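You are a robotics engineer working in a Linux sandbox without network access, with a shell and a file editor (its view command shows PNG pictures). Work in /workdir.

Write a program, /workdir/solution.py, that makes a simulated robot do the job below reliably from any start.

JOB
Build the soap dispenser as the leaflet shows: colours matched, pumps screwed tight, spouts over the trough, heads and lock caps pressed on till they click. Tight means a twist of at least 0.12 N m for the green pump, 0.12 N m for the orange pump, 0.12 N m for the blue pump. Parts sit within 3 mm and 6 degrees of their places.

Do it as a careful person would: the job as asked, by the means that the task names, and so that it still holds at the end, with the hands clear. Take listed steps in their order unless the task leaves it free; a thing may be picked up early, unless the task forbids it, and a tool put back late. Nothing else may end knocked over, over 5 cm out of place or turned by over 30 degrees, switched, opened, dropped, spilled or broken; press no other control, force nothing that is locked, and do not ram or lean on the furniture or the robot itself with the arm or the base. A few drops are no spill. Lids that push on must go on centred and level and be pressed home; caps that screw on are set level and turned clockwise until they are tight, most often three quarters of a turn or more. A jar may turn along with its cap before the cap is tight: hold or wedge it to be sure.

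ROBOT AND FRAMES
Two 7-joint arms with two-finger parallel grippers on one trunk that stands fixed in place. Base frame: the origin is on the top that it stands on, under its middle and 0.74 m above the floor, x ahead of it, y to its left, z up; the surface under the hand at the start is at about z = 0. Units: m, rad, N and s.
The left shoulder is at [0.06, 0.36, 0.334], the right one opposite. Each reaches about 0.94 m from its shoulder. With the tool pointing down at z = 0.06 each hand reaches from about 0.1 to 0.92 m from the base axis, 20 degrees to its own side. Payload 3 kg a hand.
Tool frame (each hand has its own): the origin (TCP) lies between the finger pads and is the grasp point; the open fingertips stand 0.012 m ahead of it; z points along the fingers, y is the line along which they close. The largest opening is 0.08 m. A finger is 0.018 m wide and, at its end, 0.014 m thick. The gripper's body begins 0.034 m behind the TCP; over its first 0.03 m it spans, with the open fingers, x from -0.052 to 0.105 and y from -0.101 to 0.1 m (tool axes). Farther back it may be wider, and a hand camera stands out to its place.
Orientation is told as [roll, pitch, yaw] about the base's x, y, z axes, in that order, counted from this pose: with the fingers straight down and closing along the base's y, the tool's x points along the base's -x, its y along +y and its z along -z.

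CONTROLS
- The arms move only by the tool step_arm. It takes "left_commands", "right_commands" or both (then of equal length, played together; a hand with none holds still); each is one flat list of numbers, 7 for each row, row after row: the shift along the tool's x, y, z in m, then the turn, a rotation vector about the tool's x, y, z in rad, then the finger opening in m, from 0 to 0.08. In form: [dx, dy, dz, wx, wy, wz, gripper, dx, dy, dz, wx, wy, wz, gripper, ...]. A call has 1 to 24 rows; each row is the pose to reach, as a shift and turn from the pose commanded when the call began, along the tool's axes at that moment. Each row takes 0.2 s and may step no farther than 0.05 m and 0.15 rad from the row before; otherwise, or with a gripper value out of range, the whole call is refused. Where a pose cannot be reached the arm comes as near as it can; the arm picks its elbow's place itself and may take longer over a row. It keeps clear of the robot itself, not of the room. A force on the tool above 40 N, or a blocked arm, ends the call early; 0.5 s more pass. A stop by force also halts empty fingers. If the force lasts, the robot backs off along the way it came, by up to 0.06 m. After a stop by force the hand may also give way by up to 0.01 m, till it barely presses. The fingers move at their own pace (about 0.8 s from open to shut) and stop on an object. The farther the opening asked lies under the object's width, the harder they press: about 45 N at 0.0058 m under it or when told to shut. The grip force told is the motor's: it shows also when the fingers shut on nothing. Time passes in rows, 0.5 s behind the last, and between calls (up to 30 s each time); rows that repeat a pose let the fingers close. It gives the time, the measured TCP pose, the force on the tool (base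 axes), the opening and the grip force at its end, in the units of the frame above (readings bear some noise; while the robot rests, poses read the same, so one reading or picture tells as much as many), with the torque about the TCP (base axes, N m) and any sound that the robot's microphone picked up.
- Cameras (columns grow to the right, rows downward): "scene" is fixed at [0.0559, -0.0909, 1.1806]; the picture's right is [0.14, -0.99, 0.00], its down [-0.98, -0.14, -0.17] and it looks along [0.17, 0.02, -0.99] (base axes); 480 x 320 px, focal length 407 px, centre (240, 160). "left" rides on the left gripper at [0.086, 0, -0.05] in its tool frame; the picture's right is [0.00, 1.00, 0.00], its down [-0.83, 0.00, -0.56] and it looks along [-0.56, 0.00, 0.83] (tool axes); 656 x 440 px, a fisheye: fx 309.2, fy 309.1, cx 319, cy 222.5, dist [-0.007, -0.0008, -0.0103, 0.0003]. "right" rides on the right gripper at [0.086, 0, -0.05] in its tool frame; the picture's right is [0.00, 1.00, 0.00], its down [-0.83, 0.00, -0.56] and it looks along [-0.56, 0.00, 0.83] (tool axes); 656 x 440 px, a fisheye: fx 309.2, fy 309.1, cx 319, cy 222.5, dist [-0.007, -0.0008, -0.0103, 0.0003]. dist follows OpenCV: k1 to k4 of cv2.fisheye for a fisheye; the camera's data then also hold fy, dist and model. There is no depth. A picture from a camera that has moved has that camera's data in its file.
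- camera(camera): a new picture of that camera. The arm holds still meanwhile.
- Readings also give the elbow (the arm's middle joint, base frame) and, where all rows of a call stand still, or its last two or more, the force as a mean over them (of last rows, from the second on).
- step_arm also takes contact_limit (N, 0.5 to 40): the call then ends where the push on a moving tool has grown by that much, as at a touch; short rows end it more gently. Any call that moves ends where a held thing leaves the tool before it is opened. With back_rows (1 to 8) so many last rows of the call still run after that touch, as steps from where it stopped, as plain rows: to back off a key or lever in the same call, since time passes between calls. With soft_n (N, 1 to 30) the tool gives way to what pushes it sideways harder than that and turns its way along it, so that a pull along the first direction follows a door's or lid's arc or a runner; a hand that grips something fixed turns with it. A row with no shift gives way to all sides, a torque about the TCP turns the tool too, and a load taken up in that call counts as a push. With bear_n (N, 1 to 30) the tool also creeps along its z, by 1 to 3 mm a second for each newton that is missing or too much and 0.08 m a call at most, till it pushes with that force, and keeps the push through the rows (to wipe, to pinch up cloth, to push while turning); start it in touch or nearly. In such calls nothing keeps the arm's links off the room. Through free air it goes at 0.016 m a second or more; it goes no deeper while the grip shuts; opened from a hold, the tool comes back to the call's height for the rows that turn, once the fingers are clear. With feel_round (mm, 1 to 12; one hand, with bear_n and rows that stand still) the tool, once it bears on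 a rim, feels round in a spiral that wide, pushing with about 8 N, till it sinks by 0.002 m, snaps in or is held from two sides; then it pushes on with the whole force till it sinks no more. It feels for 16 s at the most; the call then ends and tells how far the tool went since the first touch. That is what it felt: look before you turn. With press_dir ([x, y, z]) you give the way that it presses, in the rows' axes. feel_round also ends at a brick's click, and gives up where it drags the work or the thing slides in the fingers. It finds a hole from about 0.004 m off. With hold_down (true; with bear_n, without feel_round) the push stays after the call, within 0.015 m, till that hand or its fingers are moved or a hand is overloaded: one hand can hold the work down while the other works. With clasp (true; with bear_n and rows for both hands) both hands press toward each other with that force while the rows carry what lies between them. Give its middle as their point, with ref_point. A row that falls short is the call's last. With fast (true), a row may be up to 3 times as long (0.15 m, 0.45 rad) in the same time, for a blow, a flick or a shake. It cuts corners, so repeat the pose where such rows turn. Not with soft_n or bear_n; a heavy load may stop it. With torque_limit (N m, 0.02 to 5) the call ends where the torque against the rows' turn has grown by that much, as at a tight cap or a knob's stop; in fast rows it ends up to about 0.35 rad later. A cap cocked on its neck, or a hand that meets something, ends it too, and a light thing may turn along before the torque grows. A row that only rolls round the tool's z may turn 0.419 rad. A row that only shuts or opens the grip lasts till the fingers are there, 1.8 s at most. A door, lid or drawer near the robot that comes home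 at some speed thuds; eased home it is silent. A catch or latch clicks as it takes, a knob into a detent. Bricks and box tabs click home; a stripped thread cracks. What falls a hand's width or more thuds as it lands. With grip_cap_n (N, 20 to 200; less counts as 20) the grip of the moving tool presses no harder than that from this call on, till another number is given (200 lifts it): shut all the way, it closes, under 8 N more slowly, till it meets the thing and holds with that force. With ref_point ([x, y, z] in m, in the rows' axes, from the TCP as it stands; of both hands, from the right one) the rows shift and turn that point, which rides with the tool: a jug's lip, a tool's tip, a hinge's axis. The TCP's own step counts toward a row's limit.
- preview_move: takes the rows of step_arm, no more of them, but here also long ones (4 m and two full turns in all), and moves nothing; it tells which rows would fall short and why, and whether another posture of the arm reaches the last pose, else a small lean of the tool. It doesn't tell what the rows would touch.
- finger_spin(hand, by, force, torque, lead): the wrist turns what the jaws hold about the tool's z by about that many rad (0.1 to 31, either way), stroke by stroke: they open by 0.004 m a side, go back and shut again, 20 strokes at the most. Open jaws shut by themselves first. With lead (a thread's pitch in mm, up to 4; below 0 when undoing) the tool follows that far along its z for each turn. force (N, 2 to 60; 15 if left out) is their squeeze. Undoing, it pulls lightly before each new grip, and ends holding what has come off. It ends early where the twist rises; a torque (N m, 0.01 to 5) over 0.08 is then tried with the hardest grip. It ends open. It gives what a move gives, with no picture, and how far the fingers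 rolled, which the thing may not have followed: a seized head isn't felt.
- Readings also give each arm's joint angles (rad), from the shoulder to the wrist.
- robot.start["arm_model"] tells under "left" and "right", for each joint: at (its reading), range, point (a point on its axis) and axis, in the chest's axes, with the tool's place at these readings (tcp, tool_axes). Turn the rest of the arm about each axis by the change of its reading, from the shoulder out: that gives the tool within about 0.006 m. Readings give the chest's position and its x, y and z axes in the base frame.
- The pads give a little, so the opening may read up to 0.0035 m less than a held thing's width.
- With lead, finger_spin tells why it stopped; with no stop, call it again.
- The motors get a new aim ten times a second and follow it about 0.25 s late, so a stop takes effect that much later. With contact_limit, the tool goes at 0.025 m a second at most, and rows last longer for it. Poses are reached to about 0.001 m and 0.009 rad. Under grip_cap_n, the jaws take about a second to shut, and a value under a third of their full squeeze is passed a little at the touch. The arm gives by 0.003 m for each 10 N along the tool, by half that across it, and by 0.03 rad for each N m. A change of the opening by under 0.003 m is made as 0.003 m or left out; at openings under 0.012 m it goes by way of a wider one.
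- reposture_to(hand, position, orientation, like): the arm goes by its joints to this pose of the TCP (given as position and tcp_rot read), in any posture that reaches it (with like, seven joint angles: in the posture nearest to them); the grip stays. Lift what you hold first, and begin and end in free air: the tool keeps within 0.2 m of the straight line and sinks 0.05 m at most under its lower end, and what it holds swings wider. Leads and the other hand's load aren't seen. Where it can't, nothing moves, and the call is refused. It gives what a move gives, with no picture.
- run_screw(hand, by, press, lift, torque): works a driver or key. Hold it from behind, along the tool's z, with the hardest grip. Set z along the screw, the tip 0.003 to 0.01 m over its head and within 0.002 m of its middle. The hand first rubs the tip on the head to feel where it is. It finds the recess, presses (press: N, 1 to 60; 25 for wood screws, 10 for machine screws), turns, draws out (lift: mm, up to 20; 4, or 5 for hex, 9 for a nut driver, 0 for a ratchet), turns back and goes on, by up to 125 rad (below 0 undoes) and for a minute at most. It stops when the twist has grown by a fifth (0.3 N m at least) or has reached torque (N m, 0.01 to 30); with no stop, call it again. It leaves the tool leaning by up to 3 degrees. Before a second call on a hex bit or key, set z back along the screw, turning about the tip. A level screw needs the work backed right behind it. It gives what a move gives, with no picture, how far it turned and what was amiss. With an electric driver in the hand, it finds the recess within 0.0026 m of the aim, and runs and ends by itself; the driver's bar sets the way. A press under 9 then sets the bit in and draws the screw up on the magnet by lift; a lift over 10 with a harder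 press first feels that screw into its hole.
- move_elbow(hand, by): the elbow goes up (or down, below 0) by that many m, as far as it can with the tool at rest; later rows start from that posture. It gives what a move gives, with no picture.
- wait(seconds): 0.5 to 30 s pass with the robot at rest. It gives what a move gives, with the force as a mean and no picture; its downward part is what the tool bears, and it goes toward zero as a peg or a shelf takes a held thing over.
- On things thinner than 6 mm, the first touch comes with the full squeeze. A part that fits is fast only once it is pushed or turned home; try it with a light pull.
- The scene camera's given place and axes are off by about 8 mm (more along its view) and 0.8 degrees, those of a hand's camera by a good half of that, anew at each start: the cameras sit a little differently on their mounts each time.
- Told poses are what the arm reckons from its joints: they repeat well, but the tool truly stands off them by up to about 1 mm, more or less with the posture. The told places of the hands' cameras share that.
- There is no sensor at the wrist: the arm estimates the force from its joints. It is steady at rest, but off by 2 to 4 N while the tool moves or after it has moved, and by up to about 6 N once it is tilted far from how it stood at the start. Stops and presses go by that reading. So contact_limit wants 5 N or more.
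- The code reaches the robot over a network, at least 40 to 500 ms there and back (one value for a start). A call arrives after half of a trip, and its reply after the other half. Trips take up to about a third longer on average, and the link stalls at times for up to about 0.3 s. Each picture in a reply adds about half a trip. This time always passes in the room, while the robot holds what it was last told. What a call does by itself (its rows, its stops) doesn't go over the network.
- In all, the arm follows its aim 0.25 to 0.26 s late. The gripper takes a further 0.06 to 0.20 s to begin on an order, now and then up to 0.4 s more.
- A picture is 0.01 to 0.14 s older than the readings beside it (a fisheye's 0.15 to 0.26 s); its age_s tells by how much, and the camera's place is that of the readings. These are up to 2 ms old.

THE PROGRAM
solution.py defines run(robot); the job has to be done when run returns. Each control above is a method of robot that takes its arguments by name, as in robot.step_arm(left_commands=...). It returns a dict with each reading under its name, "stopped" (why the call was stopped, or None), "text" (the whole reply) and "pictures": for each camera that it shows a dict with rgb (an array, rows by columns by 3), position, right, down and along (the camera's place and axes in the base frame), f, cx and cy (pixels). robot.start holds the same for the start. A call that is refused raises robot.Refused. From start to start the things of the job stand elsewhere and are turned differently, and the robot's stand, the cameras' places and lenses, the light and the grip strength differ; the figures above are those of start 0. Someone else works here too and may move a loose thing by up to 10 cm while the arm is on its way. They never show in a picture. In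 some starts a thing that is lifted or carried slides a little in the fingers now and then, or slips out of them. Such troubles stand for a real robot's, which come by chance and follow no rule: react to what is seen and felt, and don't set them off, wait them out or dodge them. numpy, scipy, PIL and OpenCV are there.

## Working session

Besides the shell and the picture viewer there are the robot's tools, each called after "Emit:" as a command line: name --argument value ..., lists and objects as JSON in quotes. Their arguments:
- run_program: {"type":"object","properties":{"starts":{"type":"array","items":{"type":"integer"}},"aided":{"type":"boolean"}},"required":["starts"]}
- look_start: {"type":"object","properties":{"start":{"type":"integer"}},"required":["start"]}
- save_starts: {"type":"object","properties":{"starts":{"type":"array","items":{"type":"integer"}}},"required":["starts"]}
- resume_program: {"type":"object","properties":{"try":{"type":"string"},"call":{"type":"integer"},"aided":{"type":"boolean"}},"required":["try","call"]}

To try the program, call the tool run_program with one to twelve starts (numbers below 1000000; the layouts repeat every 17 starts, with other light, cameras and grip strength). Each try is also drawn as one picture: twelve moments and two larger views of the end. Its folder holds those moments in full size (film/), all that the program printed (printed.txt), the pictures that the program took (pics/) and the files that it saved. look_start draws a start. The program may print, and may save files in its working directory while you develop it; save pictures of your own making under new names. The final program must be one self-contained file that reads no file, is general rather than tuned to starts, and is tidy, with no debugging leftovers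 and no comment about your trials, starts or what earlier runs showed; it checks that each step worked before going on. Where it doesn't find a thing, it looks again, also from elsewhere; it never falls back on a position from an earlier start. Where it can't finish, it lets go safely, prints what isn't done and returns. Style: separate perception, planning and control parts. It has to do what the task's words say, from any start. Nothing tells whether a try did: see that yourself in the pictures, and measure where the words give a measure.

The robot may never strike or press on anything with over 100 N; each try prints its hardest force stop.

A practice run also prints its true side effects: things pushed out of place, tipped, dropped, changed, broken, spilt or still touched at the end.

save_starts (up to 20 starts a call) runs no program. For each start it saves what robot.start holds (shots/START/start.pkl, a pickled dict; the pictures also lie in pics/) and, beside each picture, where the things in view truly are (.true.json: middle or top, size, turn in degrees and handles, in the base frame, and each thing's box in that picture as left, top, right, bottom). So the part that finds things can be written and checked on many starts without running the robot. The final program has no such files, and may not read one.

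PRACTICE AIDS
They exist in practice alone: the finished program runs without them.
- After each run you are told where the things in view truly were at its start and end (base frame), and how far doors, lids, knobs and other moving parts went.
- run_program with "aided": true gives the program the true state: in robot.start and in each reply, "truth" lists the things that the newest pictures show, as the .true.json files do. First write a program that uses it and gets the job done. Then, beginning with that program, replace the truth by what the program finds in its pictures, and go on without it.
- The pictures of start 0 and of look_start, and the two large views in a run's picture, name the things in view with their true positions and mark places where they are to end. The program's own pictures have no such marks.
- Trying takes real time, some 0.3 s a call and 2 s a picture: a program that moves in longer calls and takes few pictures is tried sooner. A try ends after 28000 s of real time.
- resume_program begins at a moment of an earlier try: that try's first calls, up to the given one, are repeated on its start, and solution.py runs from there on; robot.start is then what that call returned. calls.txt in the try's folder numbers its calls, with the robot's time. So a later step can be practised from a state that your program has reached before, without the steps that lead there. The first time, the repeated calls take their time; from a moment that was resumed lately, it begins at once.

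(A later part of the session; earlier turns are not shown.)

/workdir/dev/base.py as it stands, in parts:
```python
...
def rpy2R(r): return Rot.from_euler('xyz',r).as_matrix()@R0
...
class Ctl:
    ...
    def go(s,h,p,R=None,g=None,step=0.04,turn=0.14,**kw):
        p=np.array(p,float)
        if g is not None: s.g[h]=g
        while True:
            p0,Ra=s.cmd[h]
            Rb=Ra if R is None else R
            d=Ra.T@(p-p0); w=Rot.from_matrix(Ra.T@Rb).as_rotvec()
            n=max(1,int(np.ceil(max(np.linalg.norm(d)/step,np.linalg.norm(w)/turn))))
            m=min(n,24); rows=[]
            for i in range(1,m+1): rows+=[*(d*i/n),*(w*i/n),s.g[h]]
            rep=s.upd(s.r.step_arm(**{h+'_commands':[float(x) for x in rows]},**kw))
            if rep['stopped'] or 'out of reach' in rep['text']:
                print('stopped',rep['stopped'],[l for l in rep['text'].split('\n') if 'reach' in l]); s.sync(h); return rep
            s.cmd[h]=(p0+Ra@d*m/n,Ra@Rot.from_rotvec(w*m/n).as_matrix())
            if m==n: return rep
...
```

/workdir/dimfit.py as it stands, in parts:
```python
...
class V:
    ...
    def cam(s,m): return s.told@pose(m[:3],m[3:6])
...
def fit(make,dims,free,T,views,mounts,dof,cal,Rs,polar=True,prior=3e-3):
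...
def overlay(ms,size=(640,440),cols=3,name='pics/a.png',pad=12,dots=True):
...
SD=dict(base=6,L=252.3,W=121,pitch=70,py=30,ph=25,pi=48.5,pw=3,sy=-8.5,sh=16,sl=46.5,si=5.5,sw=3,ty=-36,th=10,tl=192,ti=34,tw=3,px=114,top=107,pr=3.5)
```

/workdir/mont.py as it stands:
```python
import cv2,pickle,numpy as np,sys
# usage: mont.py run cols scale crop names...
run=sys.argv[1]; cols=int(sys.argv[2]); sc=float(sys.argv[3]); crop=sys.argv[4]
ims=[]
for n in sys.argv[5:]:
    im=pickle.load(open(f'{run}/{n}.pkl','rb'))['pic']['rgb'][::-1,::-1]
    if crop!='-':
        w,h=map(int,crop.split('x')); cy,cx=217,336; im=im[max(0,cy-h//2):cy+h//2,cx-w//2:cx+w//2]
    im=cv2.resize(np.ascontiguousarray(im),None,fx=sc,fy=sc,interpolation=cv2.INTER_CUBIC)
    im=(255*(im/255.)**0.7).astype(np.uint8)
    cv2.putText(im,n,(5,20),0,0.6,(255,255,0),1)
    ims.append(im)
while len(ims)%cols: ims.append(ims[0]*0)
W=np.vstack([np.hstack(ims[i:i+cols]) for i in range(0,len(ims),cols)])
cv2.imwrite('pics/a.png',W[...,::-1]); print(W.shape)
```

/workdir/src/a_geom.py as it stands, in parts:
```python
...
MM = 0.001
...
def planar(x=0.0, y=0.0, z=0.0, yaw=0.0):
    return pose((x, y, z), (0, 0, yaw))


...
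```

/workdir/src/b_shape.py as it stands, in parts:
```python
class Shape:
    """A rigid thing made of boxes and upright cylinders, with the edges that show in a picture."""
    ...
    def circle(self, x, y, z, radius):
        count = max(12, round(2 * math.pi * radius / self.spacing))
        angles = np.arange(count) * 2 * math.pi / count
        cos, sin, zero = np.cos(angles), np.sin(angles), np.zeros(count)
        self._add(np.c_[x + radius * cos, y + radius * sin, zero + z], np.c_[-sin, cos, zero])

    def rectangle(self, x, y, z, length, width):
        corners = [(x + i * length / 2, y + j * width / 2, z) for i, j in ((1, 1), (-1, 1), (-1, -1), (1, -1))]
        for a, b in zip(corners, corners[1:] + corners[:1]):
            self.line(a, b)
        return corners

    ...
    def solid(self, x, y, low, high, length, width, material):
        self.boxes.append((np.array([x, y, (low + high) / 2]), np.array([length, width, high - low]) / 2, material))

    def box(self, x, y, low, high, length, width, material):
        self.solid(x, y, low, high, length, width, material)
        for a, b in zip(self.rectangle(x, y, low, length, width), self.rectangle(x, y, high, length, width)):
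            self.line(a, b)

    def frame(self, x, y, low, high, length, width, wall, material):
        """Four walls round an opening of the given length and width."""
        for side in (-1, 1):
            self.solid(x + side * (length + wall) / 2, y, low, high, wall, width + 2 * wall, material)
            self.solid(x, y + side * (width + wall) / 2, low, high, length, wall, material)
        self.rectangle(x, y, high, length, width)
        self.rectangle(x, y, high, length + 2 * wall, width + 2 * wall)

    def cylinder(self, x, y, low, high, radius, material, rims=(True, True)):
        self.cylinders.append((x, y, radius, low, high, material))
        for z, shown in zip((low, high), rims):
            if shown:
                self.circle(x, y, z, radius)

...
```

```bash
cd /workdir
cat > f1.py <<'E'
from dimfit import *
vs=[V('runs/009_start0',f's{i}','right') for i in range(13)]
mo={'right':np.array([ 0.0022,  0.001 ,  0.0014, -0.0089,  0.0003,  0.0083])}
T=planar(0.287,-0.115,0,np.radians(-98))
SD.update(base=8,pitch=66,ph=30,py=26.5,sh=20,th=14,pi=47.3,sy=-9.5,sl=45,si=4.6,ty=-36.7,px=113,W=120.5)
T,d,ms=fit(stand,SD,[],T,vs,mo,(0,1,5),True,[5,4,3,3,2,2]); print(mo)
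T,d,ms=fit(stand,d,[k for k in SD if k not in('pitch',)],T,vs,mo,(0,1,5),True,[2,2,1.5,1.5,1.5,1.5]); print(mo)
for v in vs: fit(stand,d,[],T,[v],mo,range(6),False,[2,2,1.5])
T,d,ms=fit(stand,d,[k for k in SD if k not in('pitch',)],T,vs[12:],mo,range(6),False,[1.5,1.5,1.5],prior=3e-4); print(mo)
pickle.dump(mo,open('mo9.pkl','wb'))
E
time python3 f1.py;  python3 mont.py runs/009_start0 6 1.6 200x200 p0 p1 p3 p4 p5 h0 h1 h2 c0 c1 c2 b0 b1 b3 n0 n1 n2 n3 t0 t1 t2 t3 r0 r1
```

```text
n 10215 med 0.409 pos [ 0.2869 -0.1149  0.    ] yaw -97.74 tilt 0.0 {}
{'right': array([ 0.0009,  0.0007,  0.0018, -0.009 ,  0.0052,  0.0047])}
n 10083 med 0.32 pos [ 0.2867 -0.1149  0.    ] yaw -97.76 tilt 0.0 {'base': 8.59, 'L': 251.55, 'W': 120.14, 'py': 26.78, 'ph': 29.4, 'pi': 47.21, 'pw': 3.32, 'sy': -9.31, 'sh': 19.28, 'sl': 45.14, 'si': 4.39, 'sw': 3.47, 'ty': -36.34, 'th': 13.4, 'tl': 192.43, 'ti': 34.59, 'tw': 2.13, 'px': 113.17, 'top': 105.44, 'pr': 3.62}
{'right': array([ 0.0007,  0.0004,  0.002 , -0.0092,  0.006 ,  0.0053])}
n 890 med 0.23 pos [ 0.2867 -0.1146 -0.0001] yaw -97.73 tilt 0.02 {}
n 809 med 0.23 pos [ 0.2868 -0.1147  0.0003] yaw -97.7 tilt 0.24 {}
n 855 med 0.224 pos [ 0.2869 -0.1152  0.0003] yaw -97.78 tilt 0.22 {}
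n 817 med 0.196 pos [ 0.2866 -0.115   0.0001] yaw -97.78 tilt 0.1 {}
n 803 med 0.251 pos [ 0.2869 -0.1149 -0.    ] yaw -97.77 tilt 0.16 {}
n 743 med 0.186 pos [ 0.2867 -0.1148  0.0002] yaw -97.77 tilt 0.09 {}
n 646 med 0.407 pos [ 0.2866 -0.1149  0.    ] yaw -97.8 tilt 0.14 {}
n 696 med 0.297 pos [ 0.2868 -0.1151  0.0003] yaw -97.7 tilt 0.32 {}
n 596 med 0.294 pos [ 0.2866 -0.1151 -0.    ] yaw -97.69 tilt 0.3 {}
n 761 med 0.399 pos [ 0.2866 -0.1146 -0.0009] yaw -97.81 tilt 0.22 {}
n 896 med 0.281 pos [ 0.2863 -0.115   0.    ] yaw -97.75 tilt 0.15 {}
n 806 med 0.239 pos [ 0.2866 -0.115  -0.    ] yaw -97.78 tilt 0.18 {}
n 787 med 0.336 pos [ 0.2867 -0.115   0.    ] yaw -97.78 tilt 0.25 {}
n 793 med 0.265 pos [ 0.2868 -0.115   0.0001] yaw -97.76 tilt 0.05 {'base': 8.55, 'L': 251.42, 'W': 120.25, 'py': 26.49, 'ph': 29.7, 'pi': 47.34, 'pw': 3.09, 'sy': -9.58, 'sh': 19.49, 'sl': 45.54, 'si': 4.79, 'sw': 3.44, 'ty': -36.32, 'th': 13.02, 'tl': 192.15, 'ti': 34.6, 'tw': 2.16, 'px': 112.57, 'top': 105.44, 'pr': 3.91}
{'right': array([ 0.0007,  0.0004,  0.002 , -0.0092,  0.006 ,  0.0053])}
(1280, 1920, 3)/workdir/dimfit.py:38: RuntimeWarning: invalid value encountered in subtract
  want=np.where(sil,0,np.where(ua!=ub,ua-ub,np.sign(db-da)*ua))

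real	0m5.204s
user	0m4.939s
sys	0m0.124s
```

View /workdir/pics/a.png

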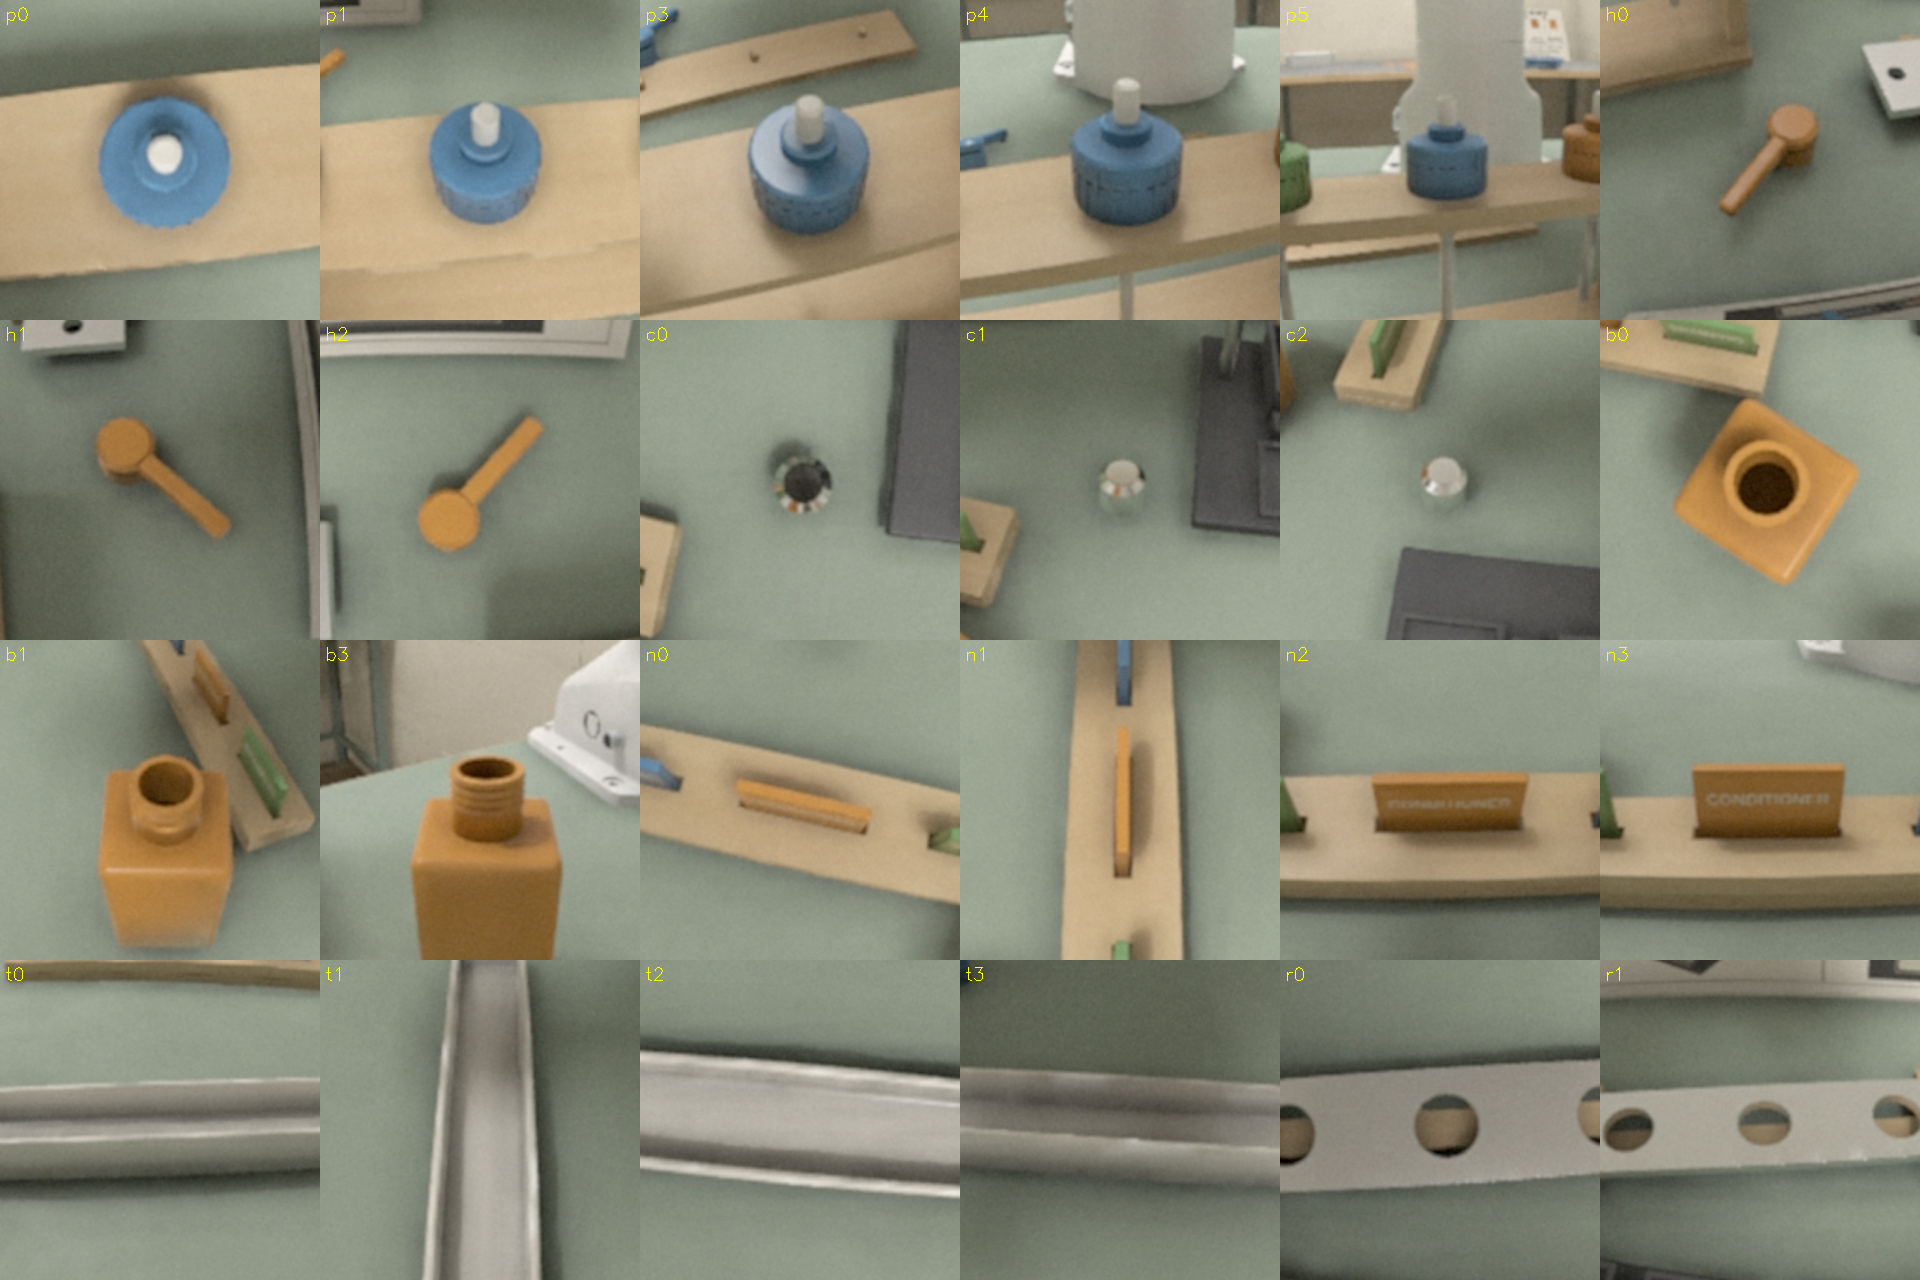

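```bash
cd /workdir; cat > f2.py <<'E'
from dimfit import *
import warnings; warnings.simplefilter('ignore')
mo=pickle.load(open('mo9.pkl','rb')); R='runs/009_start0'
def mm(f): return lambda d:f({k:v*MM for k,v in d.items()})
def W(n,k): return [V(R,f'{n}{i}','right') for i in k]
Rs=[5,4,3,3,2,2,2,1.5,1.5]; out=[]
@mm
def bottle(d):
    s=Shape(0.002); s.box(0,0,0,d['sh'],d['w'],d['w'],0); s.cylinder(0,0,d['sh'],d['top'],d['nr'],0); s.circle(0,0,d['top'],d['br']); s.holes.append((0,0,d['br'],0.01)); return s
D=dict(sh=82,w=46,top=102,nr=11,br=9)
T,d,ms=fit(bottle,D,list(D),planar(0.157,0.097,0,np.radians(57)),W('b',range(4)),mo,(0,1,5),False,Rs,False); out+=[ms[1],ms[3]]
@mm
def pump(d):
    s=Shape(0.002); s.cylinder(0,0,d['z0'],d['z1'],d['r'],0); s.cylinder(0,0,d['z1'],d['z2'],d['r2'],0); s.cylinder(0,0,d['z2'],d['z3'],d['r3'],1); s.cylinder(0,0,0.024,0.07,d['r4'],1); return s
D=dict(z0=92,z1=110,r=16,z2=115,r2=6.5,z3=127,r3=3.7,r4=2.2)
T,d,ms=fit(pump,D,list(D),planar(0.369,-0.431,0,0),W('p',range(6)),mo,(0,1),False,Rs,False); out+=[ms[3],ms[5]]
@mm
def head(d):
    s=Shape(0.002); s.cylinder(0,0,0,d['z1'],d['r'],0); s.cylinder(0,0,d['z1'],d['z2'],d['r2'],0); s.box(0,-(d['l']+0.009)/2,d['s0'],d['s1'],d['w'],d['l']-0.009,0); return s
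D=dict(z1=14,r=10,z2=20,r2=11.5,l=52,s0=13,s1=19,w=8)
T,d,ms=fit(head,D,list(D),planar(0.466,-0.326,0,np.radians(48))@planar(0,0.0205),W('h',range(3)),mo,(0,1,5),False,Rs,False); out+=[ms[0],ms[1]]
@mm
def cap(d):
    s=Shape(0.002); s.cylinder(0,0,0,d['z1'],d['r'],0); s.cylinder(0,0,d['z1'],d['z2'],d['r2'],1,(False,True)); return s
D=dict(z1=15,r=9.5,z2=19,r2=6.5)
T,d,ms=fit(cap,D,list(D),planar(0.261,0.046,0,0),W('c',range(3)),mo,(0,1),False,Rs[2:],False); out+=[ms[2]]
@mm
def holder(d):
    s=Shape(0.002); s.box(0,0,0,d['h'],d['L'],d['W'],0)
    for x in(-.07,0,.07): s.box(x,0,d['h'],d['top'],d['l'],d['t'],1)
    return s
D=dict(h=15,L=198,W=36,top=38,l=44,t=4)
T,d,ms=fit(holder,D,list(D),planar(0.251,0.191,0,np.radians(-103)),W('n',range(4)),mo,(0,1,5),False,[8,6]+Rs,False); out+=[ms[0],ms[3]]
@mm
def trough(d):
    s=Shape(0.003); s.frame(0,0,0,d['h'],d['L'],d['W'],d['w'],0); s.solid(0,0,0,0.002,d['L'],d['W'],0); s.rectangle(0,0,0,d['L']+2*d['w'],d['W']+2*d['w']); return s
D=dict(h=17,L=186,W=28,w=2)
T,d,ms=fit(trough,D,list(D),planar(0.419,0.169,0,np.radians(-95)),W('t',range(4)),mo,(0,1,5),False,Rs,False); out+=[ms[0],ms[1]]
@mm
def bar(d):
    s=Shape(0.002); s.box(0,0,0.012,d['top'],d['L'],d['W'],0)
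    for x,r in((-d['p'],d['r']),(0,d['r']),(d['p'],d['r']),(-d['q'],d['r2']),(d['q'],d['r2'])): s.holes.append((x,0,r,0)); s.circle(x,0,d['top'],r)
    return s
D=dict(top=18,L=248,W=46,p=66,r=12.5,q=113,r2=4.8)
T,d,ms=fit(bar,D,list(D),planar(0.42,-0.141,0,np.radians(-87)),W('r',range(3)),mo,(0,1,5),False,Rs,False); out+=[ms[1]]
overlay(out,(480,360),4)
E
python3 f2.py
```

```text
n 896 med 0.366 pos [0.1572 0.0963 0.    ] yaw 56.72 tilt 0.0 {'sh': 81.19, 'w': 44.27, 'top': 101.39, 'nr': 11.62, 'br': 8.65}
n 779 med 0.4 pos [ 0.3697 -0.4311  0.    ] yaw 0.0 tilt 0.0 {'z0': 89.87, 'z1': 108.58, 'r': 15.99, 'z2': 114.8, 'r2': 7.55, 'z3': 125.78, 'r3': 3.54, 'r4': 2.61}
n 453 med 0.269 pos [ 0.4512 -0.3123  0.    ] yaw 47.68 tilt 0.0 {'z1': 17.28, 'r': 11.54, 'z2': 17.29, 'r2': 11.56, 'l': 51.59, 's0': 13.37, 's1': 19.74, 'w': 7.63}
n 173 med 0.287 pos [0.2612 0.0462 0.    ] yaw 0.0 tilt 0.0 {'z1': 14.87, 'r': 9.48, 'z2': 18.42, 'r2': 6.6}Traceback (most recent call last):
  File "/workdir/f2.py", line 33, in <module>
    T,d,ms=fit(holder,D,list(D),planar(0.251,0.191,0,np.radians(-103)),W('n',range(4)),mo,(0,1,5),False,[8,6]+Rs,False); out+=[ms[0],ms[3]]
           ~~~^^^^^^^^^^^^^^^^^^^^^^^^^^^^^^^^^^^^^^^^^^^^^^^^^^^^^^^^^^^^^^^^^^^^^^^^^^^^^^^^^^^^^^^^^^^^^^^^^^^^^^^^^
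  File "/workdir/dimfit.py", line 65, in fit
    for k in free: dims[k]+=x[i]*1000; i+=1
                            ~^^^
IndexError: index 8 is out of bounds for axis 0 with size 8
```

View /workdir/pics/a.png

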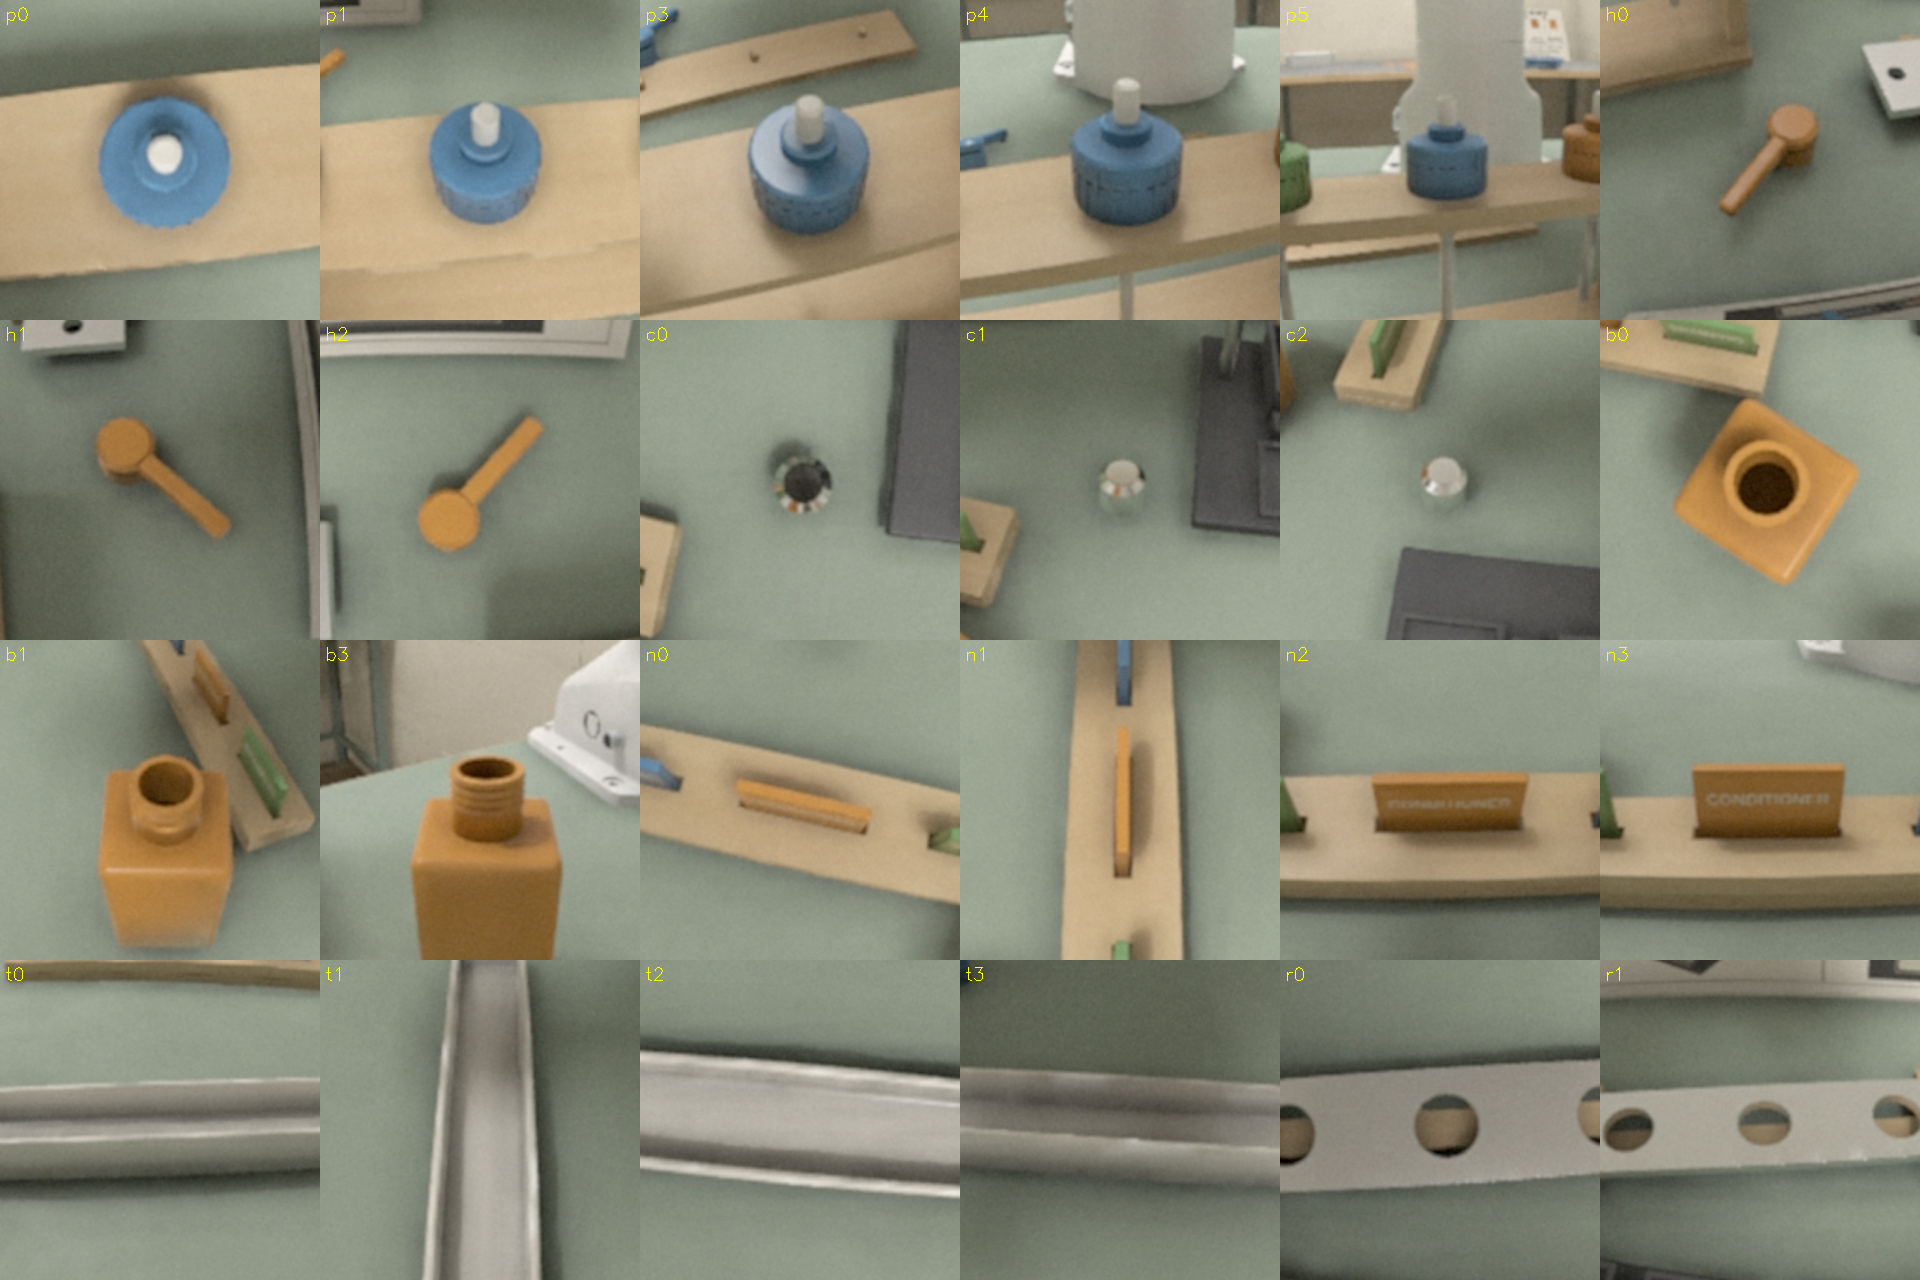

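```bash
cd /workdir; sed -i 's/Shape(0.002)/Shape(0.0020713)/; s/Shape(0.003)/Shape(0.0030713)/' f2.py; python3 f2.py | tail -3
```

```text
n 1911 med 0.359 pos [0.2509 0.1913 0.    ] yaw -103.3 tilt 0.0 {'h': 13.04, 'L': 200.98, 'W': 40.24, 'top': 37.19, 'l': 43.21, 't': 3.7}
n 1204 med 0.296 pos [0.4194 0.1695 0.    ] yaw -95.37 tilt 0.0 {'h': 16.55, 'L': 184.51, 'W': 26.27, 'w': 3.01}
n 1361 med 0.238 pos [ 0.4198 -0.1416  0.    ] yaw -86.94 tilt 0.0 {'top': 17.53, 'L': 248.42, 'W': 46.63, 'p': 66.0, 'r': 12.52, 'q': 113.07, 'r2': 4.0}
```

View /workdir/pics/a.png

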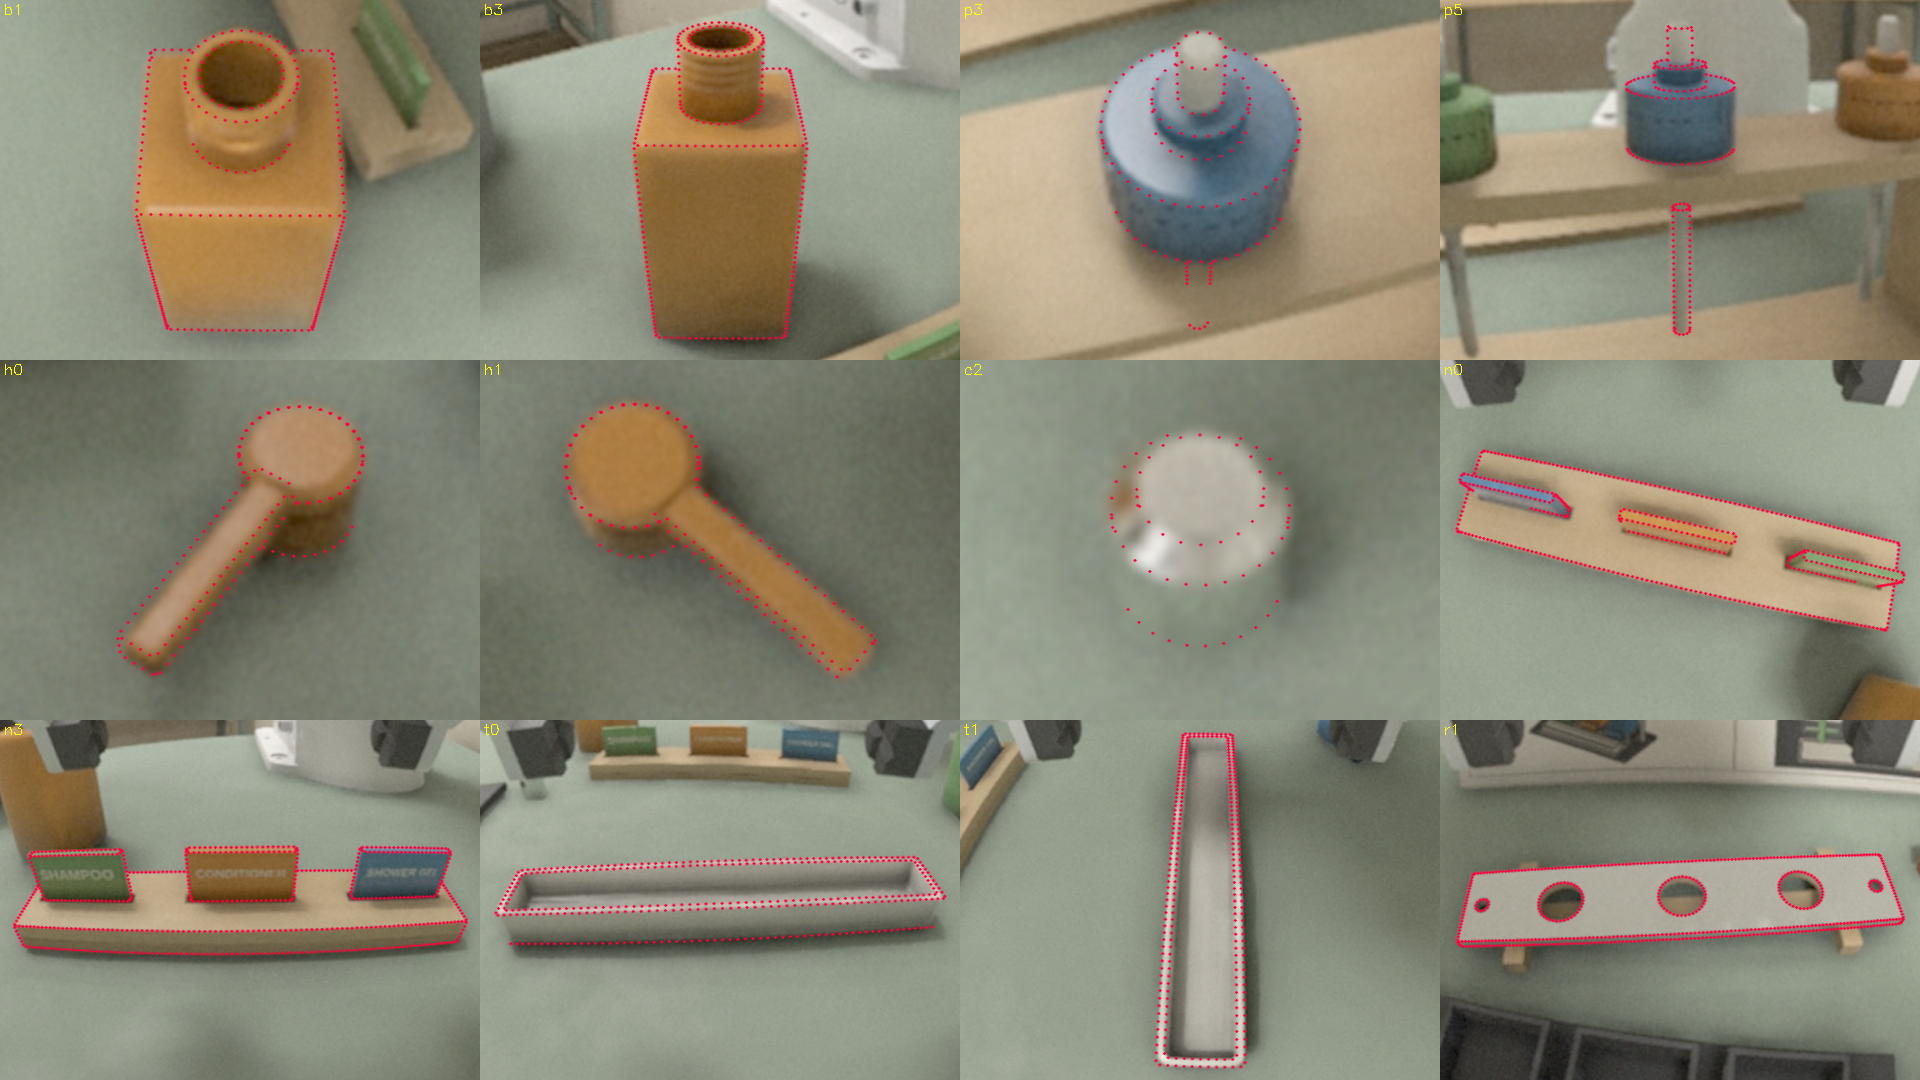

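```bash
cd /workdir
cat > tri.py <<'E'
from dimfit import *
def ray(v,u,m=np.zeros(6)):
    p=v.p; x=(655-u[0]-p['cx'])/p['f']; y=(439-u[1]-p['cy'])/p['fy']; td=np.hypot(x,y); th=td; k=p['dist']
    for _ in range(10): t2=th*th; th=td/(1+t2*(k[0]+t2*(k[1]+t2*(k[2]+t2*k[3]))))
    c=v.cam(m); return c[:3,3],c[:3,:3]@np.array([np.sin(th)*x/td,np.sin(th)*y/td,np.cos(th)])
def tri(rs):
    A=sum(np.eye(3)-np.outer(d,d) for o,d in rs); b=sum((np.eye(3)-np.outer(d,d))@o for o,d in rs); return np.linalg.solve(A,b)
if __name__=='__main__':
  import warnings; warnings.simplefilter('ignore')
  mo=pickle.load(open('mo9.pkl','rb')); m=mo['right']
  L=[V('runs/003_start0',f'l{i}','right') for i in range(6)]
  tl=tri([ray(L[2],(279,73),m),ray(L[0],(86,103),m)]); tr=tri([ray(L[1],(590,105),m),ray(L[0],(517,76),m)])
  bl=tri([ray(L[2],(281,422),m),ray(L[1],(173,404),m),ray(L[5],(277,309),m)]); br=tri([ray(L[1],(590,405),m),ray(L[0],(497,413),m),ray(L[3],(513,304),m)])
  print(tl,tr,bl,br,np.linalg.norm(bl-br),np.linalg.norm(tl-bl))
  def rack(d):
    d={k:v*MM for k,v in d.items()}; s=Shape(0.0030713); s.box(0,0,d['z0'],d['z1'],d['L'],d['W'],0); s.box(0,0,0,d['b'],d['L2'],d['W2'],0)
    for x in(-1,1): s.solid(x*(d['L']/2-0.004),0,0,0.09,0.008,d['W'],0)
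    return s
  D=dict(z0=82,z1=90,L=190,W=50,b=6,L2=190,W2=70)
  vs=[V('runs/009_start0',f'p{i}','right') for i in range(6)]+[V('runs/009_start0',n,'right') for n in('h0','h1','s2')]
  T,d,ms=fit(rack,D,list(D),planar(0.3697,-0.4311,0,np.radians(-84)),vs,mo,(0,1,5),False,[14,12,10,8,6,5,4,3,2,2],False,0.01)
  overlay([ms[1],ms[5],ms[2]],(500,340),3,'pics/b.png')
  ims=[V('runs/009_start0',n,'right').p['rgb'][::-1,::-1,::-1] for n in('pole1','pole2')]
  s=cv2.imread('shots/3/pics/000_scene.png')[0:130,200:340]; s=cv2.resize(s,(188,175),interpolation=2)
  s2=cv2.resize(cv2.imread('shots/9/pics/000_scene.png')[0:160,40:200],(188,188),interpolation=2)
  cv2.imwrite('pics/a.png',np.vstack([cv2.imread('pics/b.png'),np.hstack(ims+[np.vstack([s,s2,np.zeros((77,188,3),np.uint8)])])]))
E
python3 tri.py
cat > dev/e6.py <<'E'
def run(robot):
    c=Ctl(robot)
    h='left'
    c.go(h,[0.42,0.25,0.3])
    P=np.array([0.44,0.36,0])
    for pitch,roll,yaw in((0,0,0),(0.5,0,0),(0.8,0,0),(1.0,0,0),(1.2,0,0),(-0.35,0,0),(-0.5,0,0),(-0.8,0,0),(0,0.4,0),(0,-0.4,0),(0,0.7,0),(-0.5,0.45,0),(-0.7,0.3,0)):
        R=rpy2R([roll,pitch,yaw]); Q=P+[0.1*(pitch<0),-0.05*(roll!=0),0]
        c.go(h,Q+[0,0,0.11],R,0.0)
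        r=c.go(h,Q+[0,0,0.0],R,step=0.005,contact_limit=6)
        print('>>',pitch,roll,r['left_position'],r['left_contact_force'],r['left_tcp_rot'])
        c.go(h,Q+[0,0,0.11])
E
sed -i "s/print('stopped',rep\['stopped'\],/print('stopped',str(rep['stopped'])[:70],/" dev/base.py
cat dev/base.py dev/e6.py > solution.py
```

```text
[0.6849 0.0287 0.2671] [ 0.6938 -0.4098  0.2706] [0.5317 0.0308 0.0063] [ 0.4971 -0.3651  0.0408] 0.39896642484390143 0.30246068126791315
n 2370 med 0.319 pos [ 0.3687 -0.4225  0.    ] yaw -83.77 tilt 0.0 {'z0': 81.86, 'z1': 89.67, 'L': 192.68, 'W': 52.31, 'b': 7.23, 'L2': 190.7, 'W2': 72.13}
```

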